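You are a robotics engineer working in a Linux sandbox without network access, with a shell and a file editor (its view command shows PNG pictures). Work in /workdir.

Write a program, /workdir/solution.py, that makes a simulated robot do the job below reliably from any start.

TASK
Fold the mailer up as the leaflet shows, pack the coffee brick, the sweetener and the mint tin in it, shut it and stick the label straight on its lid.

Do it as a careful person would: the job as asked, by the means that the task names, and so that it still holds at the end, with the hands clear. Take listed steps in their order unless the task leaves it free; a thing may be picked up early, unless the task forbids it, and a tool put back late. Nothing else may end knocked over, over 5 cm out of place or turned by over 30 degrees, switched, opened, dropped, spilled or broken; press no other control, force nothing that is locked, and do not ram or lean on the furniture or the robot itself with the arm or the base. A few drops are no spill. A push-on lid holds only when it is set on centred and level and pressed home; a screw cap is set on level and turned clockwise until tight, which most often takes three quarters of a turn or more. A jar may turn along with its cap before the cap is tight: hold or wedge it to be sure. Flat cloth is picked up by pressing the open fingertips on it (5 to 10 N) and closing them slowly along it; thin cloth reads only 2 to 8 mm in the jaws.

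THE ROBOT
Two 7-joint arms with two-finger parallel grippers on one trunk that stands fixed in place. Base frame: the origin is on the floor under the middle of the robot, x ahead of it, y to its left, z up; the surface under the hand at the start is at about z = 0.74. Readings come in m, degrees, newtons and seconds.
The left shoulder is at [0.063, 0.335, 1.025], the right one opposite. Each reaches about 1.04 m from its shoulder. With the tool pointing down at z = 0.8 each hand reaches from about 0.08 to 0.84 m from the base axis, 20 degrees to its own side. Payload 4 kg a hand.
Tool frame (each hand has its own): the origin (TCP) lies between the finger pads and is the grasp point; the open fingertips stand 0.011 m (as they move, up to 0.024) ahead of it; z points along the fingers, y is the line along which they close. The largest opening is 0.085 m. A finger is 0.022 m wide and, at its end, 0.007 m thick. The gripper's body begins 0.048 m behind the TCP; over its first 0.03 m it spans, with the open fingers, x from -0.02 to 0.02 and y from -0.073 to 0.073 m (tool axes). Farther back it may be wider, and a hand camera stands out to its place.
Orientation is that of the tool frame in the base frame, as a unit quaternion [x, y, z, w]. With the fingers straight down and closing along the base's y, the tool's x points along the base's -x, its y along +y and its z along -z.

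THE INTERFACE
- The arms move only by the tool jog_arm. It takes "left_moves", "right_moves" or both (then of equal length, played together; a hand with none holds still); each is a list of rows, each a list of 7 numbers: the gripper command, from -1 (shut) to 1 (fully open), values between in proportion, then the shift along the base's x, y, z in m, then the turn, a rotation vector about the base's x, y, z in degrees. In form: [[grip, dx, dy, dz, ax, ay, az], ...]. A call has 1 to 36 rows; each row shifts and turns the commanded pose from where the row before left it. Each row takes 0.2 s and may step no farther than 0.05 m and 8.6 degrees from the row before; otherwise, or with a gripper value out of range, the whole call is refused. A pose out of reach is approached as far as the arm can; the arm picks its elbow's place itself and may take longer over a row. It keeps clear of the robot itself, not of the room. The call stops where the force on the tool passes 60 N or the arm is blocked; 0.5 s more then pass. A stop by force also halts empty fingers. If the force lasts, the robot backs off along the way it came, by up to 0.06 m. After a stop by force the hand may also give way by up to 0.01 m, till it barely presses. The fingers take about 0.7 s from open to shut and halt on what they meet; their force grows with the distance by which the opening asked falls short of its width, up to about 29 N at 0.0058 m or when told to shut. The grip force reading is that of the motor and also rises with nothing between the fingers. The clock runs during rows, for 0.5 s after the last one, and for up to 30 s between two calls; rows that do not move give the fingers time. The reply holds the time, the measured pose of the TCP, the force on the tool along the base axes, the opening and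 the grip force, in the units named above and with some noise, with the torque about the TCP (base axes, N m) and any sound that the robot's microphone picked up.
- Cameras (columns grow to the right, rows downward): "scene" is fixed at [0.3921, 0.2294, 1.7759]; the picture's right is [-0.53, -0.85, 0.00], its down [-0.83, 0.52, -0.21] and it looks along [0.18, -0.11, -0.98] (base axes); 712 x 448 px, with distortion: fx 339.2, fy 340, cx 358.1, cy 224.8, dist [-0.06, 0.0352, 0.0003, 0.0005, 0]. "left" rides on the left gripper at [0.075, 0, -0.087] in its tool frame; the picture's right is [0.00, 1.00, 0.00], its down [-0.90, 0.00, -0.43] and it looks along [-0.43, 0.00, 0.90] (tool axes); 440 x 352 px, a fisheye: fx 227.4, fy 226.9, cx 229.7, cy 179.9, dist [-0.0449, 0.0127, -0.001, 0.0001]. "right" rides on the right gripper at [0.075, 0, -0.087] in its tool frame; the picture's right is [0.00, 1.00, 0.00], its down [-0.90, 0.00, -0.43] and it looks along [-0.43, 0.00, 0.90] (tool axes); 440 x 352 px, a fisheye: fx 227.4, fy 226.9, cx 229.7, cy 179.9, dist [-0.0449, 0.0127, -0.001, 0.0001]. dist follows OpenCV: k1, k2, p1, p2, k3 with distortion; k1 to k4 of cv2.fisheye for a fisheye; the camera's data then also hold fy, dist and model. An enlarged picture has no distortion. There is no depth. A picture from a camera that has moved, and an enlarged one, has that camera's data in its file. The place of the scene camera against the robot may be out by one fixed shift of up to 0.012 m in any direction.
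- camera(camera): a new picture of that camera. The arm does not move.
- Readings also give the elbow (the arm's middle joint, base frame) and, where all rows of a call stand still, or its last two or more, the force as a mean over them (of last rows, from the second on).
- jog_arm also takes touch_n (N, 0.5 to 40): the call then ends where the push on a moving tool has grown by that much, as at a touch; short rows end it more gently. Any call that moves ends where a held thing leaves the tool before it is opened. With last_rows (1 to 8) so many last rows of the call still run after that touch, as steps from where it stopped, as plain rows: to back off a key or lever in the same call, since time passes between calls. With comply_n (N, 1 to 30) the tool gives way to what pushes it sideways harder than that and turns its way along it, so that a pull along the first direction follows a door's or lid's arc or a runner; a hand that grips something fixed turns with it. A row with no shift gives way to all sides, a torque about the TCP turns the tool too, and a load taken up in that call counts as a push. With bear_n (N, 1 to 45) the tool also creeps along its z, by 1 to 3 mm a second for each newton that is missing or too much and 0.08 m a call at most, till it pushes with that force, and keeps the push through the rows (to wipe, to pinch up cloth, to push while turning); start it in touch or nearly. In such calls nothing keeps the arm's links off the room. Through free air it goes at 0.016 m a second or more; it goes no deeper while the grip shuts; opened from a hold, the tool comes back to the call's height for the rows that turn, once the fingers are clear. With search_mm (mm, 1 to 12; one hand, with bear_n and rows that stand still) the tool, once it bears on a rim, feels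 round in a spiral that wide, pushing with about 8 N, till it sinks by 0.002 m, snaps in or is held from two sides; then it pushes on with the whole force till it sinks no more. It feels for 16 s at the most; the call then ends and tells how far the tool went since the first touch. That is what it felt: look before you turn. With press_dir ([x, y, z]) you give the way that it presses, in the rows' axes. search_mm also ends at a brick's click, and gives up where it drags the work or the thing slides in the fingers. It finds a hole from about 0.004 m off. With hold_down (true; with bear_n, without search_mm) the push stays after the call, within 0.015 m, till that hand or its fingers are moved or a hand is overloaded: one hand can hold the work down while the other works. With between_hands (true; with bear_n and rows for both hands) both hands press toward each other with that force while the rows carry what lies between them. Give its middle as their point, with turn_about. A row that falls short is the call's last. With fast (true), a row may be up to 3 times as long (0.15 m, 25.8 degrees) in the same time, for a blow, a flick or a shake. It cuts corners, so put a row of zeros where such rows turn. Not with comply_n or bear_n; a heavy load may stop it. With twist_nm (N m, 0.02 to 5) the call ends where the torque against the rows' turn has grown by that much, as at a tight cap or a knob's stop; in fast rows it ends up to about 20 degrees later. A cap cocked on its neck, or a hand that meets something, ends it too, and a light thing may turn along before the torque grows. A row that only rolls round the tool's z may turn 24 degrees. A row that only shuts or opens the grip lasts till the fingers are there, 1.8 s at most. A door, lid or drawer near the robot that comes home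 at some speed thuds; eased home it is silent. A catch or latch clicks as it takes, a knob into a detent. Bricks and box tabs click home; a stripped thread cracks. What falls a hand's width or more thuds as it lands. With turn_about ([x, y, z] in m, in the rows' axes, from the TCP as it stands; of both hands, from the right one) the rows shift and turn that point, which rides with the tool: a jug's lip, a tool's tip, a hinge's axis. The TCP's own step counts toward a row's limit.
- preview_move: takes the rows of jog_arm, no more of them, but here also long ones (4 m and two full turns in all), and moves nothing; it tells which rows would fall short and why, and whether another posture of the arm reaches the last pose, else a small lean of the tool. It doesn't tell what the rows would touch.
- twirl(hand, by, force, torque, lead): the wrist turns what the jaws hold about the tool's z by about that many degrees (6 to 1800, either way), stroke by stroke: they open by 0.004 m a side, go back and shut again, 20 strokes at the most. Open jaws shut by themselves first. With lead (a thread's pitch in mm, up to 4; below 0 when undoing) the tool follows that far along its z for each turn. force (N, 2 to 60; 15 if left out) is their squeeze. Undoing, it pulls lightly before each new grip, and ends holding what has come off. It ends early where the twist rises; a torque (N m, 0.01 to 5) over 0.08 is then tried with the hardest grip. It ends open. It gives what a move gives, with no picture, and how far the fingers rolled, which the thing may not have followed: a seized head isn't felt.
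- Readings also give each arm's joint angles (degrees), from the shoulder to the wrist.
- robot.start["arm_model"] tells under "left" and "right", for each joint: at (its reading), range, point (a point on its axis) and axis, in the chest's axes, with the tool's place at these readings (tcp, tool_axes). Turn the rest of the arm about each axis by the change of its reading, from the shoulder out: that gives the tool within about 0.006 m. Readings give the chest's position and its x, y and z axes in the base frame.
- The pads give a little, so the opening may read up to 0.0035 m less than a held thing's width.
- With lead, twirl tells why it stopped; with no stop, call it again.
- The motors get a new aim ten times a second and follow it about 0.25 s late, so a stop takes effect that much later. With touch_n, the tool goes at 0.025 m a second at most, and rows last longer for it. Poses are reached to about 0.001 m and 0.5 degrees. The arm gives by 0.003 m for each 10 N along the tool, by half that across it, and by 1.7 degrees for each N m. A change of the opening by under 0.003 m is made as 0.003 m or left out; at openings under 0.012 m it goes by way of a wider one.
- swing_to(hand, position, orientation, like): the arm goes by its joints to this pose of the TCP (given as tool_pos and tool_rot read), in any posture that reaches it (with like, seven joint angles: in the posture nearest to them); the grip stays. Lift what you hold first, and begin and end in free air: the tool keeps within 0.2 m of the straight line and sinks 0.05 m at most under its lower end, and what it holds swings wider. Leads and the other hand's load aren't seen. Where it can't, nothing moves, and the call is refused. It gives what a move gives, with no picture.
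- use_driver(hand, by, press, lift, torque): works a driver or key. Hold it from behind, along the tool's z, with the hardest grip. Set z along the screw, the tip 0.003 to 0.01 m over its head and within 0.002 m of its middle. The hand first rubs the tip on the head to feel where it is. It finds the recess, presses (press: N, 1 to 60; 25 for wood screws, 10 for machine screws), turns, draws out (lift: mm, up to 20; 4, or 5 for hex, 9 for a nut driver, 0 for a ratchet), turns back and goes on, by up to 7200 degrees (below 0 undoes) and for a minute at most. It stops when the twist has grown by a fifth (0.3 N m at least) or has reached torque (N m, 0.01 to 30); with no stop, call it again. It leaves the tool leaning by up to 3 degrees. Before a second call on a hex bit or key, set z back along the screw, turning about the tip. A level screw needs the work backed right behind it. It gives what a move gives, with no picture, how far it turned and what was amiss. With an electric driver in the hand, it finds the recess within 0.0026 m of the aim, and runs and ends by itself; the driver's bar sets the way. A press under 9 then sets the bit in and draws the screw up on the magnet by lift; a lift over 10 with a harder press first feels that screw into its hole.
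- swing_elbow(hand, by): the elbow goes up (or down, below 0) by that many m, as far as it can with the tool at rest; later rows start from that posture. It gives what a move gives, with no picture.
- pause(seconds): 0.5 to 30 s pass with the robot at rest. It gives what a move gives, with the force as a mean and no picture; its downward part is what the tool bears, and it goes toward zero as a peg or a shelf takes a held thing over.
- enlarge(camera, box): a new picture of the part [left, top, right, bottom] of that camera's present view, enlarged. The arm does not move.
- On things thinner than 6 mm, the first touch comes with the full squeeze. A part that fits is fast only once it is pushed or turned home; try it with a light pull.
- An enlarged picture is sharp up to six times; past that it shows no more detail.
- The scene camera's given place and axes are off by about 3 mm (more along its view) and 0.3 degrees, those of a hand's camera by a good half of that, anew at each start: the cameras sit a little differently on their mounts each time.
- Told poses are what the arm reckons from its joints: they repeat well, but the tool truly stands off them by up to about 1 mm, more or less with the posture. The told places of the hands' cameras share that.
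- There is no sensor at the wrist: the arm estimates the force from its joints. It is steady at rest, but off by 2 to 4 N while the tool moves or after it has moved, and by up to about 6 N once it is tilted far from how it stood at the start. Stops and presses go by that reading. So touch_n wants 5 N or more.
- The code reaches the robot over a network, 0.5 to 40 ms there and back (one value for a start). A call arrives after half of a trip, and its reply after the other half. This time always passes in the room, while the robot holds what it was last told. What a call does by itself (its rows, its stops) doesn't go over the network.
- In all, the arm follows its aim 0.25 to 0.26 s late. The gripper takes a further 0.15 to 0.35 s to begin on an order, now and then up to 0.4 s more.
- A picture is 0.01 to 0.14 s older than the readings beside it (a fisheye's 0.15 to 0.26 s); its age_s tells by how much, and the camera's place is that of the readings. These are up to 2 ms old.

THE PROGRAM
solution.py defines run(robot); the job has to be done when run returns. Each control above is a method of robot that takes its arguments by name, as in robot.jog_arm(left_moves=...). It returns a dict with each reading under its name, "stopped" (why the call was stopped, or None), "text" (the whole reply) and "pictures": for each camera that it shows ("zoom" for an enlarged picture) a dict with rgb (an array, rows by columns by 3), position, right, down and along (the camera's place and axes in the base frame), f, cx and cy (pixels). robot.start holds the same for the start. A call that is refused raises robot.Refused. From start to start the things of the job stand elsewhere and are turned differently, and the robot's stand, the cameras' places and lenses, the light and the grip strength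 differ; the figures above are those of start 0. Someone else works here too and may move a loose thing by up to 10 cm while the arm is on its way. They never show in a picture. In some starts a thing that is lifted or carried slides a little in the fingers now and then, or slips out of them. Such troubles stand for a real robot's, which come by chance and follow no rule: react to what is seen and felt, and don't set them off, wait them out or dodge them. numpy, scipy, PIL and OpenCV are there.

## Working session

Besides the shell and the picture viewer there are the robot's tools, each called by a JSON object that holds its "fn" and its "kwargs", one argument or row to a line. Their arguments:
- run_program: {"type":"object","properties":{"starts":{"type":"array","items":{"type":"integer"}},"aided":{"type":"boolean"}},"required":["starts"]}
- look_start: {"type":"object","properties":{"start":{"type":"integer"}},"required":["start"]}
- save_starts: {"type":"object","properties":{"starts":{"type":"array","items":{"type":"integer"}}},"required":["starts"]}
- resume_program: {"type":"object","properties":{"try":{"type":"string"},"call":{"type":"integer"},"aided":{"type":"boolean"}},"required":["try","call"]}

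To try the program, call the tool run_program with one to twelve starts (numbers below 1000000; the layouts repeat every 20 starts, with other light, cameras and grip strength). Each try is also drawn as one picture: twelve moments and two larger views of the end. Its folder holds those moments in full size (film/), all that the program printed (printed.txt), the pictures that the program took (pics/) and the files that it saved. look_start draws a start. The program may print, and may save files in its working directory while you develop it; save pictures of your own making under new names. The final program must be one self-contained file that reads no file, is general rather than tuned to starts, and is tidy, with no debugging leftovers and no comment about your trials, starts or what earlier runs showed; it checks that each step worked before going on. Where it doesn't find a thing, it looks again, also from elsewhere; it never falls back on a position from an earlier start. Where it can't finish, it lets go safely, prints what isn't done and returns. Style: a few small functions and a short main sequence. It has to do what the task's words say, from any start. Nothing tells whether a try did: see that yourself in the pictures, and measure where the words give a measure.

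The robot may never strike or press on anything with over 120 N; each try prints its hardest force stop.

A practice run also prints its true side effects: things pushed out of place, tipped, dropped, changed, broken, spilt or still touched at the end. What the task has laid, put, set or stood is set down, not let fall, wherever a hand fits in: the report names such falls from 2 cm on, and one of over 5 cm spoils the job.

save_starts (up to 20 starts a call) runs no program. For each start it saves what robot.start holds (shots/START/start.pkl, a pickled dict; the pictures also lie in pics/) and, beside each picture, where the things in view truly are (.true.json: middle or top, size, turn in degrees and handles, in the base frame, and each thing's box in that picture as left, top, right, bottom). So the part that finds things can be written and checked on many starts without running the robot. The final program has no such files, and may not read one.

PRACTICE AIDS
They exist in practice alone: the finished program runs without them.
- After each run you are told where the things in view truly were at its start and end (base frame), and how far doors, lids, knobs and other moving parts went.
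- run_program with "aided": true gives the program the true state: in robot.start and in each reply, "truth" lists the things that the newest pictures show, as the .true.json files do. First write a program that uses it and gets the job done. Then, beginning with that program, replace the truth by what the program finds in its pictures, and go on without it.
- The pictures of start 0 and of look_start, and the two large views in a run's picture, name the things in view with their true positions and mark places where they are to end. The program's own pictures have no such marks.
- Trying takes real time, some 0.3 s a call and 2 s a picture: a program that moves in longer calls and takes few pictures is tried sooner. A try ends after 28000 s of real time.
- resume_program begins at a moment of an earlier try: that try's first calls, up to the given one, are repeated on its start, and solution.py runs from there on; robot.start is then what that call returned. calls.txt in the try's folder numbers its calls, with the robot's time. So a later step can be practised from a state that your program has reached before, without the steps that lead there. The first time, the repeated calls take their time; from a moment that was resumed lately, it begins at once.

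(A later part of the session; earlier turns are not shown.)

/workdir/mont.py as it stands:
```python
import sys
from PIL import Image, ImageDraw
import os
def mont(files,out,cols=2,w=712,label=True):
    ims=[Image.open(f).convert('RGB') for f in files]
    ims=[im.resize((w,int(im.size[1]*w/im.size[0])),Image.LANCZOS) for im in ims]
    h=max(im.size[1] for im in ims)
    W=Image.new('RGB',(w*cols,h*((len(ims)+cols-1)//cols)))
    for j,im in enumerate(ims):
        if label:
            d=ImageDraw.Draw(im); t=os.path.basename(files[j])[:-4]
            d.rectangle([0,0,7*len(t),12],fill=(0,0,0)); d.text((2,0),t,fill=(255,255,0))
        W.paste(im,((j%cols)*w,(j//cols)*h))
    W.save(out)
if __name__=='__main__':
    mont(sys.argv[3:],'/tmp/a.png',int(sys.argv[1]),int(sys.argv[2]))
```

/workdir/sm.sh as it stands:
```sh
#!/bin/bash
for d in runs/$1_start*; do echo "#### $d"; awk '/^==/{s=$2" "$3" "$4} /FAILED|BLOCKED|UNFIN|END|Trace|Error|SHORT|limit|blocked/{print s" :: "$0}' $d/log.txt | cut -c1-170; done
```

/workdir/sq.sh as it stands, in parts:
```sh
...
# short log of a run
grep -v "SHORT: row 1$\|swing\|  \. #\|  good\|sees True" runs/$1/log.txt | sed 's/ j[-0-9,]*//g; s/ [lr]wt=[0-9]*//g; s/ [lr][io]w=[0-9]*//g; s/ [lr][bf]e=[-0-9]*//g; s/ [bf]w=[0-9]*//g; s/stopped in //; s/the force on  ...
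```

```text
truly, at the start (base frame, m): mailer middle [0.441, -0.119, 0.741], turned -77.0 degrees; coffee brick middle [0.401, 0.195, 0.751], turned -144.0 degrees; mailer inside top [0.445, -0.118, 0.743], turned -77.0 degrees; sweetener middle [0.546, 0.201, 0.75], turned 81.0 degrees; mint tin middle [0.795, 0.146, 0.75], turned -99.0 degrees; label middle [0.506, -0.435, 0.815], turned -91.0 degrees; mailer right wall top middle [0.482, -0.29, 0.741], turned to 0.0 degrees (shut 90.0, open 0.0); mailer right outer wall middle [0.474, -0.253, 0.741], turned to 0.0 degrees (shut 90.0, open 0.0); mailer right inner wall middle [0.491, -0.326, 0.741], turned to 0.0 degrees (shut 90.0, open 0.0); mailer left inner wall middle [0.392, 0.088, 0.741], turned to 0.0 degrees (shut 90.0, open 0.0); mailer left wall top middle [0.4, 0.052, 0.741], turned to 0.0 degrees (shut 90.0, open 0.0); label feeder middle [0.541, -0.436, 0.777], turned -91.0 degrees; mailer right front ear middle [0.375, -0.269, 0.741], turned to -0.0 degrees (shut 90.0, open 0.0); mailer left back ear middle [0.508, 0.031, 0.741], turned to 0.0 degrees (shut 90.0, open 0.0); mailer left outer wall middle [0.409, 0.015, 0.741], turned to 0.0 degrees (shut 90.0, open 0.0); mailer right back ear middle [0.569, -0.222, 0.741], turned to 0.0 degrees (shut 90.0, open 0.0)
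truly, at the end (base frame, m): label middle [0.517, 0.029, 0.81], turned -90.0 degrees; label feeder middle [0.535, -0.436, 0.777], turned -92.0 degrees; purple coffee capsule middle [0.445, -0.57, 0.762], turned -90.0 degrees; mailer left wall top middle [0.511, 0.13, 0.81], turned to 91.6 degrees (shut 90.0, open 0.0); green coffee capsule middle [0.53, -0.57, 0.762], turned -23.0 degrees; mailer left outer wall middle [0.511, 0.133, 0.776], turned to 89.6 degrees (shut 90.0, open 0.0); mailer left lid wing middle [0.512, 0.122, 0.782], turned to 89.4 degrees (shut 90.0, open 0.0); mailer left inner wall middle [0.511, 0.126, 0.776], turned to 87.8 degrees (shut 90.0, open 0.0); green coffee capsule middle [0.445, -0.655, 0.762], turned 71.0 degrees; mailer right wall top middle [0.511, -0.07, 0.811], turned to 89.6 degrees (shut 90.0, open 0.0); purple coffee capsule middle [0.53, -0.655, 0.762], turned 4.0 degrees; mill crank middle [0.655, 0.574, 0.758], turned -90.0 degrees; mailer right outer wall middle [0.511, -0.074, 0.776], turned to 89.6 degrees (shut 90.0, open 0.0); mailer right lid wing middle [0.511, -0.063, 0.782], turned to 89.2 degrees (shut 90.0, open 0.0); mailer right inner wall middle [0.511, -0.067, 0.777], turned to 89.8 degrees (shut 90.0, open 0.0); mailer lid middle [0.512, 0.03, 0.808], turned to 91.5 degrees (shut 90.0, open 0.0)
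truly, parts that move: mailer right wall top turns from 90 (shut) to 0 (open) degrees: 0 at the start, 0 to 93.4 on the way, 89.6 at the end; mailer right outer wall turns from 90 (shut) to 0 (open) degrees: 0 at the start, 0 to 90.4 on the way, 89.6 at the end; mailer right inner wall turns from 90 (shut) to 0 (open) degrees: 0 at the start, 0 to 122.5 on the way, 89.8 at the end; mailer left inner wall turns from 90 (shut) to 0 (open) degrees: 0 at the start, 0 to 121.4 on the way, 87.8 at the end; mailer left wall top turns from 90 (shut) to 0 (open) degrees: 0 at the start, -0.7 to 94.1 on the way, 91.6 at the end; mailer right front ear turns from 90 (shut) to 0 (open) degrees: -0 at the start, -28.9 to 160.5 on the way, 89.6 at the end; mailer left back ear turns from 90 (shut) to 0 (open) degrees: 0 at the start, -25.7 to 106.8 on the way, 89.6 at the end; mailer left outer wall turns from 90 (shut) to 0 (open) degrees: 0 at the start, -7.9 to 90.4 on the way, 89.6 at the end

start 119: the program ran to its end; ended at 645 s after 311 calls; force stops 0; side effects: none; picture: runs/099_start119/film.png
truly, at the start (base frame, m): mailer middle [0.343, -0.124, 0.741], turned -95.0 degrees; coffee brick middle [0.522, 0.119, 0.751], turned -60.0 degrees; mailer inside top [0.347, -0.125, 0.743], turned -95.0 degrees; sweetener middle [0.657, 0.214, 0.75], turned 158.0 degrees; mint tin middle [0.663, 0.088, 0.75], turned -65.0 degrees; label middle [0.447, -0.452, 0.815], turned -77.0 degrees; label feeder middle [0.482, -0.444, 0.777], turned -77.0 degrees; mailer right lid wing middle [0.534, -0.259, 0.741], turned to 0.0 degrees (shut 90.0, open 0.0); mailer right back ear middle [0.431, -0.263, 0.741], turned to 0.0 degrees (shut 90.0, open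 0.0); mailer left back ear middle [0.454, -0.004, 0.741], turned to 0.0 degrees (shut 90.0, open 0.0); mailer left lid wing middle [0.554, -0.024, 0.741], turned to 0.0 degrees (shut 90.0, open 0.0); mailer left inner wall middle [0.362, 0.088, 0.741], turned to 0.0 degrees (shut 90.0, open 0.0); mailer left wall top middle [0.359, 0.051, 0.741], turned to 0.0 degrees (shut 90.0, open 0.0); mailer lid middle [0.543, -0.142, 0.741], turned to -0.0 degrees (shut 90.0, open 0.0); mailer right inner wall middle [0.325, -0.337, 0.741], turned to 0.0 degrees (shut 90.0, open 0.0); mailer right wall top middle [0.328, -0.3, 0.741], turned to 0.0 degrees (shut 90.0, open 0.0)
truly, at the end (base frame, m): mailer middle [0.507, 0.027, 0.741], turned -91.0 degrees; label middle [0.508, 0.026, 0.81], turned -93.0 degrees; label feeder middle [0.482, -0.444, 0.777], turned -77.0 degrees; green coffee capsule middle [0.43, -0.57, 0.762], turned -23.0 degrees; purple coffee capsule middle [0.345, -0.57, 0.762], turned -90.0 degrees; mailer left wall top middle [0.509, 0.127, 0.811], turned to 79.0 degrees (shut 90.0, open 0.0); mill crank middle [0.555, 0.573, 0.758], turned -90.0 degrees; mailer left outer wall middle [0.509, 0.13, 0.776], turned to 89.7 degrees (shut 90.0, open 0.0); mailer left lid wing middle [0.51, 0.119, 0.782], turned to 89.2 degrees (shut 90.0, open 0.0); mailer left inner wall middle [0.509, 0.123, 0.778], turned to 100.3 degrees (shut 90.0, open 0.0); purple coffee capsule middle [0.43, -0.655, 0.762], turned 4.0 degrees; green coffee capsule middle [0.345, -0.655, 0.762], turned 71.0 degrees; mailer right wall top middle [0.505, -0.073, 0.811], turned to 85.3 degrees (shut 90.0, open 0.0); pod tier middle [0.56, -0.6, 0.755], turned -90.0 degrees; mailer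 right outer wall middle [0.505, -0.077, 0.776], turned to 89.6 degrees (shut 90.0, open 0.0); shaft bridge middle [0.625, 0.58, 0.747], turned -90.0 degrees
truly, parts that move: mailer right lid wing turns from 90 (shut) to 0 (open) degrees: 0 at the start, -1.4 to 100.1 on the way, 89.2 at the end; mailer right back ear turns from 90 (shut) to 0 (open) degrees: 0 at the start, -24.3 to 104.4 on the way, 89.6 at the end; mailer left back ear turns from 90 (shut) to 0 (open) degrees: 0 at the start, -24.3 to 108.2 on the way, 89.6 at the end; mailer left lid wing turns from 90 (shut) to 0 (open) degrees: 0 at the start, -1.5 to 102.9 on the way, 89.2 at the end; mailer left inner wall turns from 90 (shut) to 0 (open) degrees: 0 at the start, 0 to 122.5 on the way, 100.3 at the end; mailer left wall top turns from 90 (shut) to 0 (open) degrees: 0 at the start, -0.7 to 80.8 on the way, 79 at the end; mailer lid turns from 90 (shut) to 0 (open) degrees: -0 at the start, -1.3 to 91.5 on the way, 91.5 at the end; mailer right inner wall turns from 90 (shut) to 0 (open) degrees: 0 at the start, 0 to 119.1 on the way, 94 at the end

start 121: the program ran to its end; ended at 677 s after 316 calls; force stops 0; side effects: none; picture: runs/099_start121/film.png
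truly, at the start (base frame, m): mailer middle [0.514, 0.11, 0.741], turned -106.0 degrees; coffee brick middle [0.446, 0.427, 0.751], turned -35.0 degrees; mailer inside top [0.517, 0.109, 0.743], turned -106.0 degrees; sweetener middle [0.729, 0.345, 0.75], turned -164.0 degrees; mint tin middle [0.746, 0.262, 0.75], turned 165.0 degrees; label middle [0.672, -0.302, 0.815], turned -76.0 degrees; mailer right back ear middle [0.573, -0.043, 0.741], turned to 0.0 degrees (shut 90.0, open 0.0); mailer right inner wall middle [0.454, -0.095, 0.741], turned to 0.0 degrees (shut 90.0, open 0.0); mailer right wall top middle [0.464, -0.059, 0.741], turned to 0.0 degrees (shut 90.0, open 0.0); mailer right outer wall middle [0.475, -0.023, 0.741], turned to 0.0 degrees (shut 90.0, open 0.0); mailer left inner wall middle [0.573, 0.315, 0.741], turned to 0.0 degrees (shut 90.0, open 0.0); mailer right lid wing middle [0.674, -0.06, 0.741], turned to 0.0 degrees (shut 90.0, open 0.0); mailer left wall top middle [0.563, 0.279, 0.741], turned to 0.0 degrees (shut 90.0, open 0.0); mailer right front ear middle [0.382, 0.013, 0.741], turned to -0.0 degrees (shut 90.0, open 0.0); mailer back wall middle [0.611, 0.082, 0.741], turned to -0.0 degrees (shut 90.0, open 0.0); mailer left front ear middle [0.454, 0.262, 0.741], turned to -0.0 degrees (shut 90.0, open 0.0)
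truly, at the end (base frame, m): label middle [0.509, 0.026, 0.81], turned -91.0 degrees; purple coffee capsule middle [0.445, -0.42, 0.762], turned -90.0 degrees; green coffee capsule middle [0.445, -0.505, 0.762], turned 71.0 degrees; green coffee capsule middle [0.53, -0.42, 0.762], turned -23.0 degrees; purple coffee capsule middle [0.53, -0.505, 0.762], turned 4.0 degrees; spacer sleeve middle [0.455, -0.59, 0.756], turned -90.0 degrees; mailer left wall top middle [0.511, 0.127, 0.811], turned to 90.3 degrees (shut 90.0, open 0.0); mailer left outer wall middle [0.511, 0.13, 0.776], turned to 89.6 degrees (shut 90.0, open 0.0); mailer left lid wing middle [0.511, 0.119, 0.782], turned to 89.2 degrees (shut 90.0, open 0.0); mailer left inner wall middle [0.511, 0.123, 0.776], turned to 89.1 degrees (shut 90.0, open 0.0); tower knob middle [0.455, -0.66, 0.761], turned -90.0 degrees; pod tier middle [0.66, -0.45, 0.755], turned -90.0 degrees; mailer right wall top middle [0.507, -0.073, 0.811], turned to 86.2 degrees (shut 90.0, open 0.0); label feeder middle [0.706, -0.293, 0.777], turned -76.0 degrees; mailer right outer wall middle [0.507, -0.077, 0.776], turned to 89.6 degrees (shut 90.0, open 0.0); mailer right inner wall middle [0.507, -0.07, 0.777], turned to 93.2 degrees (shut 90.0, open 0.0)
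truly, parts that move: mailer right back ear turns from 90 (shut) to 0 (open) degrees: 0 at the start, -25.3 to 102.6 on the way, 89.6 at the end; mailer right inner wall turns from 90 (shut) to 0 (open) degrees: 0 at the start, 0 to 120.8 on the way, 93.2 at the end; mailer right wall top turns from 90 (shut) to 0 (open) degrees: 0 at the start, 0 to 89.9 on the way, 86.2 at the end; mailer right outer wall turns from 90 (shut) to 0 (open) degrees: 0 at the start, 0 to 90.4 on the way, 89.6 at the end; mailer left inner wall turns from 90 (shut) to 0 (open) degrees: 0 at the start, 0 to 125.3 on the way, 89.1 at the end; mailer right lid wing turns from 90 (shut) to 0 (open) degrees: 0 at the start, -1.3 to 107.2 on the way, 89.4 at the end; mailer left wall top turns from 90 (shut) to 0 (open) degrees: 0 at the start, -0.7 to 92.5 on the way, 90.3 at the end; mailer right front ear turns from 90 (shut) to 0 (open) degrees: -0 at the start, -25.2 to 160.3 on the way, 89.6 at the end

start 124: the program ran to its end; ended at 804 s after 378 calls; force stops 0; side effects: none; picture: runs/099_start124/film.png
truly, at the start (base frame, m): mailer middle [0.69, 0.043, 0.741], turned 96.0 degrees; coffee brick middle [0.426, 0.239, 0.751], turned -91.0 degrees; mailer inside top [0.686, 0.042, 0.743], turned 96.0 degrees; sweetener middle [0.532, 0.262, 0.75], turned -139.0 degrees; mint tin middle [0.791, 0.345, 0.75], turned 158.0 degrees; label middle [0.537, -0.317, 0.815], turned -98.0 degrees; mailer left lid wing middle [0.501, -0.095, 0.741], turned to 0.0 degrees (shut 90.0, open 0.0); mailer left back ear middle [0.604, -0.097, 0.741], turned to 0.0 degrees (shut 90.0, open 0.0); mailer lid middle [0.49, 0.022, 0.741], turned to 0.0 degrees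 (shut 90.0, open 0.0); mailer back wall middle [0.589, 0.032, 0.741], turned to -0.0 degrees (shut 90.0, open 0.0); mailer right inner wall middle [0.668, 0.255, 0.741], turned to 0.0 degrees (shut 90.0, open 0.0); mailer left outer wall middle [0.704, -0.095, 0.741], turned to 0.0 degrees (shut 90.0, open 0.0); mailer right back ear middle [0.577, 0.162, 0.741], turned to 0.0 degrees (shut 90.0, open 0.0); mailer tuck flap middle [0.395, 0.012, 0.741], turned to -0.0 degrees (shut 90.0, open 0.0); mailer right wall top middle [0.672, 0.218, 0.741], turned to 0.0 degrees (shut 90.0, open 0.0); mailer left wall top middle [0.708, -0.132, 0.741], turned to 0.0 degrees (shut 90.0, open 0.0)
truly, at the end (base frame, m): mailer middle [0.512, 0.03, 0.741], turned -90.0 degrees; label middle [0.512, 0.028, 0.81], turned -91.0 degrees; purple coffee capsule middle [0.445, -0.47, 0.762], turned -90.0 degrees; green coffee capsule middle [0.53, -0.47, 0.762], turned -23.0 degrees; label feeder middle [0.572, -0.322, 0.777], turned -98.0 degrees; green coffee capsule middle [0.445, -0.555, 0.762], turned 71.0 degrees; purple coffee capsule middle [0.53, -0.555, 0.762], turned 4.0 degrees; mailer left wall top middle [0.512, 0.13, 0.81], turned to 91.7 degrees (shut 90.0, open 0.0); mailer left outer wall middle [0.512, 0.134, 0.776], turned to 89.6 degrees (shut 90.0, open 0.0); mailer left lid wing middle [0.512, 0.123, 0.782], turned to 89.2 degrees (shut 90.0, open 0.0); mailer left inner wall middle [0.512, 0.127, 0.776], turned to 87.7 degrees (shut 90.0, open 0.0); spacer sleeve middle [0.455, -0.64, 0.756], turned -90.0 degrees; mailer right wall top middle [0.512, -0.07, 0.81], turned to 91.0 degrees (shut 90.0, open 0.0); pod tier middle [0.66, -0.5, 0.755], turned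 -90.0 degrees; mailer right outer wall middle [0.512, -0.073, 0.776], turned to 89.6 degrees (shut 90.0, open 0.0); mailer right lid wing middle [0.513, -0.062, 0.782], turned to 89.2 degrees (shut 90.0, open 0.0)
truly, parts that move: mailer left lid wing turns from 90 (shut) to 0 (open) degrees: 0 at the start, -1.5 to 102.7 on the way, 89.2 at the end; mailer left back ear turns from 90 (shut) to 0 (open) degrees: 0 at the start, -24.1 to 109.8 on the way, 89.6 at the end; mailer lid turns from 90 (shut) to 0 (open) degrees: 0 at the start, -1.5 to 91.5 on the way, 91.5 at the end; mailer back wall turns from 90 (shut) to 0 (open) degrees: -0 at the start, -0.1 to 147.8 on the way, 90.5 at the end; mailer right inner wall turns from 90 (shut) to 0 (open) degrees: 0 at the start, 0 to 121 on the way, 88.3 at the end; mailer left outer wall turns from 90 (shut) to 0 (open) degrees: 0 at the start, -8.9 to 90.5 on the way, 89.6 at the end; mailer right back ear turns from 90 (shut) to 0 (open) degrees: 0 at the start, -24.1 to 106 on the way, 89.6 at the end; mailer tuck flap turns from 90 (shut) to 0 (open) degrees: -0 at the start, -9.9 to 103.3 on the way, 88.1 at the end

start 120: the program ran to its end; ended at 678 s after 334 calls; force stops 0; side effects: none; picture: runs/099_start120/film.png
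truly, at the start (base frame, m): mailer middle [0.476, 0.003, 0.741], turned -96.0 degrees; coffee brick middle [0.489, 0.33, 0.751], turned -136.0 degrees; mailer inside top [0.48, 0.003, 0.743], turned -96.0 degrees; sweetener middle [0.625, 0.252, 0.75], turned -131.0 degrees; mint tin middle [0.842, 0.274, 0.75], turned -68.0 degrees; label middle [0.725, -0.243, 0.815], turned -113.0 degrees; mailer right back ear middle [0.562, -0.136, 0.741], turned to 0.0 degrees (shut 90.0, open 0.0); mailer right outer wall middle [0.462, -0.134, 0.741], turned to 0.0 degrees (shut 90.0, open 0.0); mailer right wall top middle [0.458, -0.171, 0.741], turned to 0.0 degrees (shut 90.0, open 0.0); mailer left inner wall middle [0.499, 0.215, 0.741], turned to 0.0 degrees (shut 90.0, open 0.0); mailer right inner wall middle [0.454, -0.209, 0.741], turned to 0.0 degrees (shut 90.0, open 0.0); mailer back wall middle [0.577, -0.007, 0.741], turned to -0.0 degrees (shut 90.0, open 0.0); mailer left wall top middle [0.495, 0.178, 0.741], turned to 0.0 degrees (shut 90.0, open 0.0); mailer right lid wing middle [0.664, -0.135, 0.741], turned to 0.0 degrees (shut 90.0, open 0.0); mailer left outer wall middle [0.491, 0.141, 0.741], turned to 0.0 degrees (shut 90.0, open 0.0); mailer right front ear middle [0.363, -0.115, 0.741], turned to -0.0 degrees (shut 90.0, open 0.0)
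truly, at the end (base frame, m): label middle [0.51, 0.028, 0.81], turned -91.0 degrees; purple coffee capsule middle [0.495, -0.47, 0.762], turned -90.0 degrees; green coffee capsule middle [0.495, -0.555, 0.762], turned 71.0 degrees; green coffee capsule middle [0.58, -0.47, 0.762], turned -23.0 degrees; mailer left wall top middle [0.51, 0.129, 0.81], turned to 91.5 degrees (shut 90.0, open 0.0); purple coffee capsule middle [0.58, -0.555, 0.762], turned 4.0 degrees; mailer left outer wall middle [0.51, 0.132, 0.776], turned to 89.6 degrees (shut 90.0, open 0.0); mailer left lid wing middle [0.51, 0.121, 0.782], turned to 89.2 degrees (shut 90.0, open 0.0); mailer left inner wall middle [0.51, 0.125, 0.776], turned to 87.9 degrees (shut 90.0, open 0.0); spacer sleeve middle [0.505, -0.64, 0.756], turned -90.0 degrees; mailer right wall top middle [0.51, -0.071, 0.81], turned to 91.1 degrees (shut 90.0, open 0.0); mailer right outer wall middle [0.51, -0.075, 0.776], turned to 89.6 degrees (shut 90.0, open 0.0); mailer right lid wing middle [0.511, -0.063, 0.782], turned to 89.3 degrees (shut 90.0, open 0.0); mailer right inner wall middle [0.51, -0.067, 0.776], turned to 88.3 degrees (shut 90.0, open 0.0); mailer lid middle [0.511, 0.029, 0.808], turned to 91.4 degrees (shut 90.0, open 0.0); tower knob middle [0.505, -0.71, 0.761], turned -90.0 degrees
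truly, parts that move: mailer right back ear turns from 90 (shut) to 0 (open) degrees: 0 at the start, -26.7 to 106 on the way, 89.6 at the end; mailer right outer wall turns from 90 (shut) to 0 (open) degrees: 0 at the start, 0 to 90.4 on the way, 89.6 at the end; mailer right wall top turns from 90 (shut) to 0 (open) degrees: 0 at the start, 0 to 94.1 on the way, 91.1 at the end; mailer left inner wall turns from 90 (shut) to 0 (open) degrees: 0 at the start, 0 to 122 on the way, 87.9 at the end; mailer right inner wall turns from 90 (shut) to 0 (open) degrees: 0 at the start, 0 to 121.7 on the way, 88.3 at the end; mailer back wall turns from 90 (shut) to 0 (open) degrees: -0 at the start, -0.1 to 148.7 on the way, 90.5 at the end; mailer left wall top turns from 90 (shut) to 0 (open) degrees: 0 at the start, -0.7 to 94 on the way, 91.5 at the end; mailer right lid wing turns from 90 (shut) to 0 (open) degrees: 0 at the start, -1.4 to 103.1 on the way, 89.3 at the end

start 129: the program ran to its end; ended at 714 s after 340 calls; force stops 0; side effects: none; picture: runs/099_start129/film.png
truly, at the start (base frame, m): mailer middle [0.504, -0.139, 0.741], turned 14.0 degrees; coffee brick middle [0.359, 0.243, 0.751], turned 22.0 degrees; mailer inside top [0.503, -0.135, 0.743], turned 14.0 degrees; sweetener middle [0.535, 0.237, 0.75], turned 179.0 degrees; mint tin middle [0.664, 0.228, 0.75], turned -2.0 degrees; label middle [0.649, -0.33, 0.815], turned -128.0 degrees; mailer front wall middle [0.529, -0.236, 0.741], turned to 0.0 degrees (shut 90.0, open 0.0); mailer tuck flap middle [0.432, 0.149, 0.741], turned to -0.0 degrees (shut 90.0, open 0.0); mailer left front ear middle [0.402, -0.267, 0.741], turned to -0.0 degrees (shut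 90.0, open 0.0); mailer left outer wall middle [0.37, -0.172, 0.741], turned to 0.0 degrees (shut 90.0, open 0.0); mailer right lid wing middle [0.57, 0.086, 0.741], turned to 0.0 degrees (shut 90.0, open 0.0); mailer right front ear middle [0.655, -0.204, 0.741], turned to -0.0 degrees (shut 90.0, open 0.0); mailer back wall middle [0.48, -0.04, 0.741], turned to -0.0 degrees (shut 90.0, open 0.0); mailer right outer wall middle [0.638, -0.105, 0.741], turned to 0.0 degrees (shut 90.0, open 0.0); mailer lid middle [0.456, 0.056, 0.741], turned to 0.0 degrees (shut 90.0, open 0.0); mailer left wall top middle [0.334, -0.181, 0.741], turned to 0.0 degrees (shut 90.0, open 0.0)
truly, at the end (base frame, m): label middle [0.512, 0.029, 0.81], turned -91.0 degrees; purple coffee capsule middle [0.395, -0.52, 0.762], turned -90.0 degrees; green coffee capsule middle [0.48, -0.52, 0.762], turned -23.0 degrees; green coffee capsule middle [0.395, -0.605, 0.762], turned 71.0 degrees; mailer left wall top middle [0.512, 0.13, 0.81], turned to 92.2 degrees (shut 90.0, open 0.0); purple coffee capsule middle [0.48, -0.605, 0.762], turned 4.0 degrees; mailer left outer wall middle [0.512, 0.134, 0.776], turned to 89.6 degrees (shut 90.0, open 0.0); mailer left lid wing middle [0.513, 0.123, 0.782], turned to 89.2 degrees (shut 90.0, open 0.0); mailer left inner wall middle [0.512, 0.127, 0.776], turned to 87.2 degrees (shut 90.0, open 0.0); label feeder middle [0.677, -0.352, 0.777], turned -128.0 degrees; pod tier middle [0.61, -0.55, 0.755], turned -90.0 degrees; mailer right wall top middle [0.51, -0.07, 0.81], turned to 90.8 degrees (shut 90.0, open 0.0); mill crank middle [0.605, 0.623, 0.758], turned -90.0 degrees; spacer sleeve middle [0.405, -0.69, 0.756], turned -90.0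 degrees; mailer right outer wall middle [0.51, -0.073, 0.776], turned to 89.6 degrees (shut 90.0, open 0.0); mailer right lid wing middle [0.511, -0.062, 0.782], turned to 89.2 degrees (shut 90.0, open 0.0)
truly, parts that move: mailer front wall turns from 90 (shut) to 0 (open) degrees: 0 at the start, 0 to 105.7 on the way, 89.3 at the end; mailer tuck flap turns from 90 (shut) to 0 (open) degrees: -0 at the start, -10.1 to 104.1 on the way, 88.1 at the end; mailer left front ear turns from 90 (shut) to 0 (open) degrees: -0 at the start, -32.5 to 162.3 on the way, 89.6 at the end; mailer left outer wall turns from 90 (shut) to 0 (open) degrees: 0 at the start, -7.6 to 90.4 on the way, 89.6 at the end; mailer right lid wing turns from 90 (shut) to 0 (open) degrees: 0 at the start, -1.4 to 103.1 on the way, 89.2 at the end; mailer right front ear turns from 90 (shut) to 0 (open) degrees: -0 at the start, -32.5 to 159.8 on the way, 89.6 at the end; mailer back wall turns from 90 (shut) to 0 (open) degrees: -0 at the start, -0.1 to 149.7 on the way, 90.5 at the end; mailer right outer wall turns from 90 (shut) to 0 (open) degrees: 0 at the start, 0 to 90.4 on the way, 89.6 at the end
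```

```bash
cd /workdir; ./sm.sh 099 | cut -c1-200; f() { sed -n "/== $2/,/== $3/p" runs/099_start$1/log.txt | grep -v "SHORT: row 1$" | sed 's/mailer: [-0-9,]*//; s/    \. //; s/stopped in //; s/; the commanded.*//' | cut -c1-190; }; f 113 26 99; echo; f 114 26 99
```

```text
#### runs/099_start112
30 press_label #309 :: END t=648
#### runs/099_start113
18 roll_inner_wall left ::   FAILED
28 take_label #311 ::   FAILED
28 take_label #329 ::   FAILED
28 take_label #347 ::   FAILED
28 take_label #347 :: UNFINISHED its check failed
#### runs/099_start114
19 pack coffee ::   FAILED
29 lay_label #327 ::   BLOCKED it found no way there; nothing moved l 150,30,171 e-0,-0,1 F2,2,2 o0.0 j18,34,30,94,-48,70,-58 | r 453,132,180 e-1,-0,-0 F-2,0,1 o0.3 j-32,
29 lay_label #327 ::    TEXT #331 right hand SHORT: row 3 (row 3: joint 6, 7 at its end; short by 0.019 m and 0.0 degrees)
29 lay_label #327 ::    TEXT #332 right hand SHORT: row 1 (row 1: joint 6, 7 at its end; short by 0.032 m and 1.0 degrees)
29 lay_label #327 ::    TEXT #333 right hand SHORT: row 1 (row 1: joint 6, 7 at its end; short by 0.021 m and 0.0 degrees)
29 lay_label #327 ::    TEXT #334 right hand SHORT: row 1 (row 1: joint 6, 7 at its end; short by 0.018 m and 0.0 degrees)
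29 lay_label #327 ::    TEXT #335 right hand SHORT: row 1 (row 1: joint 6, 7 at its end; short by 0.038 m and 1.0 degrees)
29 lay_label #327 ::    TEXT #336 right hand SHORT: row 1 (row 1: joint 6, 7 at its end; short by 0.024 m and 1.0 degrees)
29 lay_label #327 ::    TEXT #337 right hand SHORT: row 1 (row 1: joint 6, 7 at its end; short by 0.023 m and 1.0 degrees)
29 lay_label #327 ::    TEXT #338 right hand SHORT: row 1 (row 1: joint 6, 7 at its end; short by 0.022 m and 1.0 degrees)
29 lay_label #327 ::    TEXT #339 right hand SHORT: row 1 (row 1: joint 6, 7 at its end; short by 0.021 m and 1.0 degrees)
29 lay_label #346 ::   BLOCKED it found no way there; nothing moved l 149,30,171 e-1,0,1 F-0,1,3 o0.0 j-22,36,-34,92,-12,54,-88 | r 410,-113,270 e-0,0,0 F-0,-1,1 o0.3 j-3
29 lay_label #357 ::   BLOCKED it found no way there; nothing moved l 150,29,170 e-0,-1,-0 F-0,2,2 o0.0 j-22,36,-34,92,-12,54,-89 | r 410,-113,271 e0,-0,-0 F-1,-1,0 o0.3 
29 lay_label #357 :: UNFINISHED it found no way there; nothing moved
#### runs/099_start115
20 pack sweetener ::   FAILED
30 press_label #330 :: END t=714
#### runs/099_start116
30 press_label #306 :: END t=642
#### runs/099_start117
30 press_label #308 :: END t=631
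#### runs/099_start118
30 press_label #307 :: END t=646
#### runs/099_start119
30 press_label #305 :: END t=644
#### runs/099_start120
26 shut_lid #277 ::   FAILED
30 press_label #328 :: END t=677
#### runs/099_start121
30 press_label #310 :: END t=677
#### runs/099_start124
1 slide_blank #5 ::   FAILED
1 slide_blank #5 ::    TEXT #21 left hand SHORT: row 8 (row 8: joint 4 at its end; short by 0.011 m and 0.0 degrees)
1 slide_blank #5 ::    TEXT #22 left hand SHORT: row 1 (row 1: joint 4 at its end; short by 0.026 m and 1.0 degrees)
1 slide_blank #30 ::   FAILED
1 slide_blank #30 ::    TEXT #46 left hand SHORT: row 6 (row 6: joint 4 at its end; short by 0.007 m and 0.0 degrees)
1 slide_blank #30 ::    TEXT #47 left hand SHORT: row 1 (row 1: joint 4 at its end; short by 0.021 m and 0.0 degrees)
1 slide_blank #30 ::    TEXT #48 left hand SHORT: row 1 (row 1: joint 4 at its end; short by 0.037 m and 0.0 degrees)
1 slide_blank #30 ::    TEXT #49 left hand SHORT: row 1 (row 1: joint 4 at its end; short by 0.024 m and 0.0 degrees)
1 slide_blank #30 ::    TEXT #50 left hand SHORT: row 1 (row 1: joint 4 at its end; short by 0.023 m and 1.0 degrees)
1 slide_blank #30 ::    TEXT #51 left hand SHORT: row 1 (row 1: joint 4 at its end; short by 0.021 m and 1.0 degrees)
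1 slide_blank #30 ::    TEXT #52 left hand SHORT: row 1 (row 1: joint 4 at its end; short by 0.019 m and 1.0 degrees)
1 slide_blank #30 ::    TEXT #53 left hand SHORT: row 1 (row 1: joint 4 at its end; short by 0.04 m and 1.0 degrees)
30 press_label #372 :: END t=803
#### runs/099_start129
1 slide_blank #5 ::   FAILED
1 slide_blank #5 ::    TEXT #20 left hand SHORT: row 7 (row 7: joint 4 at its end; short by 0.013 m and 0.0 degrees)
1 slide_blank #5 ::    TEXT #21 left hand SHORT: row 1 (row 1: joint 4 at its end; short by 0.031 m and 1.0 degrees)
1 slide_blank #5 ::    TEXT #22 left hand SHORT: row 1 (row 1: joint 4 at its end; short by 0.021 m and 0.0 degrees)
1 slide_blank #5 ::    TEXT #23 left hand SHORT: row 1 (row 1: joint 4 at its end; short by 0.02 m and 1.0 degrees)
1 slide_blank #5 ::    TEXT #24 left hand SHORT: row 1 (row 1: joint 4 at its end; short by 0.04 m and 1.0 degrees)
30 press_label #334 :: END t=714
== 26 shut_lid  #301 t=628
#302 t=635 r 229,-0,270 e-1,-0,-0 F-1,1,-0 o84.0 j47,28,50,80,-21,81,-86
#305 t=650 r -1,-35,115 e-1,-0,-0 F-1,1,-0 o82.1 j45,48,16,67,-18,76,-117
   STOP #306 row 5 (left hand): the held thing left the tool
#307 t=654 l 190,-20,169 e0,-0,-1 F0,3,-4 o59.7 j1,35,27,104,-57,78,-36 | r 231,-20,200 e1,0,-0 F-1,1,-1 o82.1 j32,25,22,92,-10,65,-97
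  look39 #311 t=655 510,30,-90  q=1.95 
== 27 place_for_label  #311 t=655
== 28 take_label  #311 t=655
#312 t=657 r 410,-111,270 e1,-1,-0 F-1,1,-1 o82.1 j17,6,29,104,-3,71,-77
  label True label: 515,-301,-65 q=0.50
#315 t=660 r 410,-110,270 e0,0,0 F-1,1,-0 o52.1 j17,6,29,103,-3,71,-77
   swing #316 t=664 -33,54,12,93,-55,99,-142
  label True label: 524,-296,-65 q=1.33
#319 t=666 r 362,1,86 e-1,-0,-1 F0,-1,0 o52.1 j-31,64,10,88,-59,94,-140
#320 t=668 r 360,2,92 e-3,1,-5 F-3,2,-14 o6.5 j-30,63,10,88,-60,94,-140
  FAILED
#321 t=671 l 192,-18,289 e-0,0,-1 F-0,4,-4 o70.5 j-4,24,17,95,-48,86,-55
#322 t=676 r 362,0,290 e-0,-1,0 F0,-0,-1 o69.9 j-30,42,12,87,-59,106,-159
#323 t=678 l 350,-109,270 e-0,-0,-0 F-0,1,-3 o70.5 j11,6,22,103,-3,71,-78
   swing #324 t=681 -31,8,-25,102,3,72,-85
#325 t=687 r 409,-111,271 e-0,-1,1 F-1,1,0 o69.9 j-9,6,-1,102,0,72,-82
   swing #326 t=688 -32,8,-26,101,3,72,-85
  look40 #329 t=688 509,30,-89  q=1.48 
== 28 take_label  #329 t=688
#330 t=690 r 409,-113,270 e0,-0,0 F0,1,-0 o69.9 j-32,7,-26,102,4,71,-86
  label True label: 522,-296,-65 q=1.00
#333 t=691 r 409,-113,270 e0,-0,-0 F0,1,-1 o52.1 j-32,8,-26,102,4,72,-86
   swing #334 t=695 -32,54,12,93,-56,98,-143
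  label True label: 522,-296,-66 q=1.40
#337 t=697 r 363,-4,86 e-0,-0,-1 F1,-1,0 o52.1 j-31,64,11,89,-59,93,-139
#338 t=699 r 360,-3,93 e-3,1,-4 F-2,2,-15 o6.1 j-30,62,11,90,-60,93,-140
  FAILED
#339 t=700 l 351,-105,290 e-0,0,0 F-0,2,-3 o70.5 j-31,7,-25,99,3,75,-84
#340 t=705 r 363,-4,291 e0,-0,1 F-0,-1,-2 o69.9 j-30,42,12,88,-59,105,-158
#341 t=706 l 350,-105,269 e-1,-0,-1 F2,2,-1 o70.5 j-30,8,-25,102,3,71,-85
   swing #342 t=707 -30,8,-25,102,4,71,-85
#343 t=712 r 409,-114,271 e-0,-0,1 F-1,-0,-0 o69.9 j-10,6,-1,102,0,72,-81
   swing #344 t=714 -30,8,-24,102,3,71,-85
  look41 #347 t=714 509,30,-90  q=1.45 
== 28 take_label  #347 t=714
#348 t=716 r 410,-112,270 e-0,-0,0 F1,0,-1 o69.9 j-30,8,-24,102,3,72,-85
  label True label: 520,-295,-66 q=1.00
#351 t=717 r 410,-112,270 e-0,-0,0 F1,0,-1 o52.1 j-30,8,-24,102,3,72,-85
   swing #352 t=721 -33,53,12,95,-56,97,-142
  label True label: 520,-295,-67 q=1.23
#355 t=723 r 361,-5,86 e-0,0,-0 F0,-1,-1 o52.1 j-31,63,10,90,-60,92,-139
#356 t=725 r 359,-4,92 e-2,1,-5 F-3,4,-15 o6.5 j-31,62,10,91,-60,92,-139
  FAILED
UNFINISHED its check failed

== 26 shut_lid  #308 t=634
#309 t=640 r 230,0,270 e0,0,0 F1,-0,-0 o84.5 j52,31,60,81,-26,83,-82
#312 t=656 r -0,-35,116 e-0,-0,1 F0,-1,0 o81.9 j46,48,18,67,-19,76,-116
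   STOP #313 row 4 (left hand): the held thing left the tool
#314 t=659 l 190,-20,171 e0,-0,1 F1,2,4 o60.0 j-1,34,24,105,-56,77,-37 | r 230,-20,200 e0,-0,-0 F-0,-1,0 o81.9 j33,25,24,92,-10,65,-96
  look39 #317 t=659 510,31,-90  q=1.50 
== 27 place_for_label  #317 t=659
== 28 take_label  #317 t=659
#318 t=662 r 409,-111,270 e-1,0,-0 F0,-0,-1 o81.9 j19,6,31,103,-3,72,-77
  label True label: 655,-389,-71 q=1.00
#321 t=665 r 410,-111,271 e0,0,1 F0,-1,0 o52.0 j19,6,31,103,-3,72,-77
   swing #322 t=670 -39,66,2,58,-58,102,-166
  label True label: 656,-389,-70 q=1.67
#325 t=673 r 454,127,87 e-1,-0,0 F-2,-0,1 o52.0 j-37,76,1,50,-59,99,-165
#326 t=675 r 455,128,98 e-1,0,1 F-0,0,1 o0.3 j-37,75,1,51,-59,100,-166
#327 t=677 r 453,132,180 e-1,0,0 F-1,-0,1 o0.3 j-32,68,14,50,-68,108,-175
== 29 lay_label  #327 t=677
#328 t=678 l 150,30,171 e-0,-0,1 F2,2,2 o0.0 j18,34,30,94,-48,70,-58
  BLOCKED it found no way there; nothing moved l 150,30,171 e-0,-0,1 F2,2,2 o0.0 j18,34,30,94,-48,70,-58 | r 453,132,180 e-1,-0,-0 F-2,0,1 o0.3 j-32,68,14,50,-68,108,-175
#330 t=680 l 151,30,291 e1,-0,1 F1,1,3 o0.0 j19,26,32,82,-42,84,-71
   TEXT #331 right hand SHORT: row 3 (row 3: joint 6, 7 at its end; short by 0.019 m and 0.0 degrees)
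   TEXT #332 right hand SHORT: row 1 (row 1: joint 6, 7 at its end; short by 0.032 m and 1.0 degrees)
   TEXT #333 right hand SHORT: row 1 (row 1: joint 6, 7 at its end; short by 0.021 m and 0.0 degrees)
   TEXT #334 right hand SHORT: row 1 (row 1: joint 6, 7 at its end; short by 0.018 m and 0.0 degrees)
   TEXT #335 right hand SHORT: row 1 (row 1: joint 6, 7 at its end; short by 0.038 m and 1.0 degrees)
   TEXT #336 right hand SHORT: row 1 (row 1: joint 6, 7 at its end; short by 0.024 m and 1.0 degrees)
   TEXT #337 right hand SHORT: row 1 (row 1: joint 6, 7 at its end; short by 0.023 m and 1.0 degrees)
   TEXT #338 right hand SHORT: row 1 (row 1: joint 6, 7 at its end; short by 0.022 m and 1.0 degrees)
   TEXT #339 right hand SHORT: row 1 (row 1: joint 6, 7 at its end; short by 0.021 m and 1.0 degrees)
#340 t=689 l 349,-109,270 e-1,0,0 F0,1,1 o0.0 j26,6,39,104,-4,72,-76
   swing #341 t=693 -32,8,-26,102,3,71,-85
#342 t=699 r 410,-112,270 e-1,-1,0 F0,-0,-1 o0.3 j4,6,14,103,-2,72,-79
   swing #343 t=701 -30,8,-24,102,3,72,-85
  look40 #346 t=701 510,31,-90  q=1.45 
== 29 lay_label  #346 t=701
#347 t=704 l 149,30,171 e-1,0,1 F-0,1,3 o0.0 j-22,36,-34,92,-12,54,-88
  BLOCKED it found no way there; nothing moved l 149,30,171 e-1,0,1 F-0,1,3 o0.0 j-22,36,-34,92,-12,54,-88 | r 410,-113,270 e-0,0,0 F-0,-1,1 o0.3 j-30,8,-24,102,3,72,-85
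#349 t=706 l 150,30,291 e-0,0,1 F1,2,3 o0.0 j-23,29,-35,80,-13,72,-94
#350 t=706 r 410,-114,290 e-0,-1,0 F-1,-1,-1 o0.3 j-30,7,-24,99,2,75,-84
#351 t=709 l 350,-108,271 e0,-0,1 F0,2,0 o0.0 j-31,8,-26,101,3,72,-85
   swing #352 t=709 -31,8,-26,101,4,72,-85
#353 t=710 r 410,-114,270 e-0,-1,0 F-0,-1,-0 o0.3 j-30,7,-24,102,3,72,-85
   swing #354 t=711 -30,7,-24,102,3,72,-85
  look41 #357 t=711 510,31,-90  q=1.48 
== 29 lay_label  #357 t=711
#358 t=714 l 150,29,170 e-0,-1,-0 F-0,2,2 o0.0 j-22,36,-34,92,-12,54,-89
  BLOCKED it found no way there; nothing moved l 150,29,170 e-0,-1,-0 F-0,2,2 o0.0 j-22,36,-34,92,-12,54,-89 | r 410,-113,271 e0,-0,-0 F-1,-1,0 o0.3 j-30,7,-24,102,3,72,-85
UNFINISHED it found no way there; nothing moved
```

```bash
cd /workdir; P=runs/099_start113/pics; ls $P/*.png | tail -16 | sed 's/.*\///' | tr '\n' ' '; L=($(ls $P/*.png | tail -21)); python3 mont.py 3 520 ${L[3]} ${L[4]} ${L[5]} ${L[6]} ${L[12]} ${L[13]}; grep -h "swing #" runs/099_start*/log.txt | grep -c . ; for r in runs/09[89]_start*; do echo -n "${r: -3} "; sed -n '/== 28/,/== 30/p' $r/log.txt | grep "swing\|label T\|o0\.[1-9]\|o1\.[0-9] " | sed 's/.*swing #[0-9]* t=[0-9]*/S/; s/.*label: //; s/.* o\([0-9.]*\) j/o\1 /' | head -7 | tr '\n' '|' | cut -c1-230; echo; done
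```

```text
359_zoom.png 360_right.png 370_zoom.png 371_left.png 372_right.png 374_zoom.png 375_right.png 378_zoom.png 379_right.png 389_zoom.png 390_left.png 391_right.png 393_zoom.png 394_right.png 397_zoom.png 398_right.png 65
100 726,-241,-112 q=1.40|S -22,46,-6,121,-120,60,-130|725,-242,-112 q=1.33|o0.3 -22,57,-6,114,-121,62,-125|o0.3 -23,44,-8,113,-111,52,-146|S 8,37,-4,132,-124,60,-133|o0.3 9,56,-2,135,-130,74,-114|

101 673,-301,-75 q=1.47|S -27,59,11,78,-70,94,-158|673,-301,-75 q=1.50|o0.4 -26,68,10,71,-72,91,-157|o0.4 -25,60,11,70,-70,94,-170|S 8,37,-4,132,-124,60,-133|o0.4 10,56,-3,136,-133,75,-113|

102 613,-318,-100 q=1.53|S -38,46,4,120,-86,75,-135|612,-318,-101 q=1.30|o0.5 -36,56,3,114,-90,73,-130|o0.5 -34,43,4,113,-83,72,-150|S 8,36,-5,133,-127,59,-131|o0.5 9,57,-4,136,-134,75,-112|

103 481,-272,-75 q=1.00|S -34,47,15,115,-61,90,-131|482,-272,-75 q=1.40|o0.4 -32,58,13,110,-66,86,-128|o0.4 -29,45,15,110,-62,90,-144|S 8,36,-3,134,-126,61,-132|o0.4 10,56,-3,136,-134,75,-113|

104 
105 491,-302,-69 q=1.40|S -36,51,12,101,-55,95,-138|491,-302,-69 q=1.00|o0.4 -34,60,11,97,-59,91,-135|o0.4 -31,49,13,97,-57,96,-148|S 7,36,-2,133,-123,62,-133|o0.4 8,56,-1,136,-129,75,-114|

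106 674,-261,-128 q=0.93|S 8,45,22,142,-148,83,-131|673,-261,-128 q=0.93|o0.3 0,57,15,135,-147,87,-125|o0.3 -0,39,16,135,-139,69,-138|S 7,36,-6,135,-129,60,-130|o0.3 9,57,-5,138,-137,76,-110|

107 606,-357,-65 q=1.50|S -40,63,-1,66,-52,101,-161|606,-357,-65 q=1.40|o0.3 -37,71,-1,62,-53,98,-159|o0.3 -36,63,0,61,-54,102,-170|S 8,37,-5,134,-128,60,-130|o0.3 10,57,-4,136,-134,75,-112|

108 472,-394,-65 q=1.30|S -47,56,8,85,-45,103,-143|472,-393,-66 q=1.47|o0.4 -44,64,7,82,-48,98,-141|o0.4 -42,54,9,82,-48,104,-151|S 8,36,-4,134,-127,60,-131|o0.4 9,57,-3,136,-133,75,-113|

109 652,-333,-128 q=0.63|S -17,44,11,141,-132,80,-121|647,-330,-128 q=1.17|o0.5 -17,57,11,136,-135,86,-117|o0.5 -18,38,11,135,-127,69,-135|S 8,36,-6,134,-130,60,-130|o0.5 10,57,-3,137,-135,76,-112|

110 575,-348,-76 q=1.43|S -34,55,15,90,-64,98,-146|575,-348,-76 q=1.40|o0.4 -34,64,13,85,-66,95,-144|o0.4 -31,54,15,84,-64,98,-158|S 9,37,-2,132,-126,60,-133|o0.4 11,56,-2,135,-134,75,-114|

111 378,-427,-95 q=1.67|S -60,48,26,120,-50,95,-119|377,-427,-96 q=1.07|o0.3 -63,57,16,116,-55,86,-118|o0.3 -59,44,19,117,-51,92,-133|S 7,36,-6,133,-127,59,-131|o0.3 10,57,-4,136,-135,75,-112|

112 708,-225,-92 q=1.27|S -24,50,-1,103,-88,69,-148|709,-224,-92 q=1.03|o0.3 -23,60,-1,96,-90,68,-145|o0.3 -22,49,0,95,-84,68,-163|S 7,37,-4,133,-125,60,-132|o0.3 10,56,-2,136,-133,75,-114|

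113 515,-301,-65 q=0.50|S -33,54,12,93,-55,99,-142|524,-296,-65 q=1.33|S -31,8,-25,102,3,72,-85|S -32,8,-26,101,3,72,-85|522,-296,-65 q=1.00|S -32,54,12,93,-56,98,-143|

114 655,-389,-71 q=1.00|S -39,66,2,58,-58,102,-166|656,-389,-70 q=1.67|o0.3 -37,75,1,51,-59,100,-166|o0.3 -32,68,14,50,-68,108,-175|o0.3 -32,68,14,50,-68,108,-175|S -32,8,-26,102,3,71,-85|

115 601,-324,-76 q=1.57|S -32,55,13,89,-66,96,-149|601,-324,-76 q=1.73|o0.5 -30,64,12,83,-69,92,-147|o0.5 -28,55,13,82,-66,96,-161|S 9,36,-4,133,-126,60,-132|o0.5 11,57,-3,137,-136,76,-113|

116 607,-294,-91 q=1.50|S -35,47,4,112,-78,78,-140|607,-294,-91 q=0.97|o0.5 -34,58,3,106,-81,76,-136|o0.5 -32,46,5,105,-76,77,-154|S 8,37,-4,132,-123,60,-133|o0.5 10,56,-2,136,-132,76,-114|

117 486,-296,-86 q=1.23|S -40,45,14,123,-66,85,-128|486,-295,-86 q=1.33|o0.4 -38,56,12,118,-71,82,-122|o0.4 -35,43,14,118,-67,85,-140|S 8,36,-4,133,-125,60,-133|o0.4 10,57,-3,135,-133,75,-113|

118 504,-435,-91 q=1.13|S -47,51,20,104,-62,97,-135|503,-435,-91 q=1.00|o0.9 -50,60,13,100,-64,89,-135|o0.3 -47,49,14,99,-62,94,-149|S 8,37,-4,133,-126,60,-132|o0.3 9,56,-3,136,-134,75,-113|

119 448,-452,-78 q=0.90|S -55,54,12,91,-47,102,-139|448,-452,-77 q=1.37|o0.4 -52,63,11,87,-50,98,-137|o0.4 -51,53,12,87,-49,103,-148|S 8,37,-4,134,-127,60,-131|o0.4 11,57,-3,137,-136,76,-112|

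120 725,-242,-113 q=0.93|S -22,46,-7,121,-120,60,-129|727,-241,-112 q=1.20|o0.3 -22,56,-6,114,-121,61,-125|o0.3 -23,43,-8,113,-112,52,-146|S 8,36,-4,133,-125,60,-132|o0.3 10,56,-2,136,-132,75,-114|

121 669,-302,-76 q=1.40|S -28,59,11,79,-70,94,-158|668,-302,-76 q=1.07|o0.3 -27,67,9,73,-72,90,-156|o0.3 -25,59,10,71,-70,94,-170|S 7,36,-5,135,-128,60,-130|o0.3 9,57,-4,138,-136,76,-111|

124 537,-315,-98 q=0.97|S -43,44,8,127,-77,78,-128|537,-315,-98 q=1.40|o0.3 -41,56,6,122,-83,76,-122|o0.3 -39,41,8,121,-77,77,-142|S 7,37,-5,133,-126,60,-132|o0.3 10,56,-3,136,-133,74,-114|

129 651,-330,-128 q=0.50|S -16,44,12,142,-132,80,-122|648,-328,-128 q=1.20|o0.3 -17,57,11,136,-134,86,-117|o0.3 -18,38,11,135,-126,69,-135|S 8,37,-5,133,-128,59,-131|o0.3 10,57,-3,136,-134,75,-112|
```

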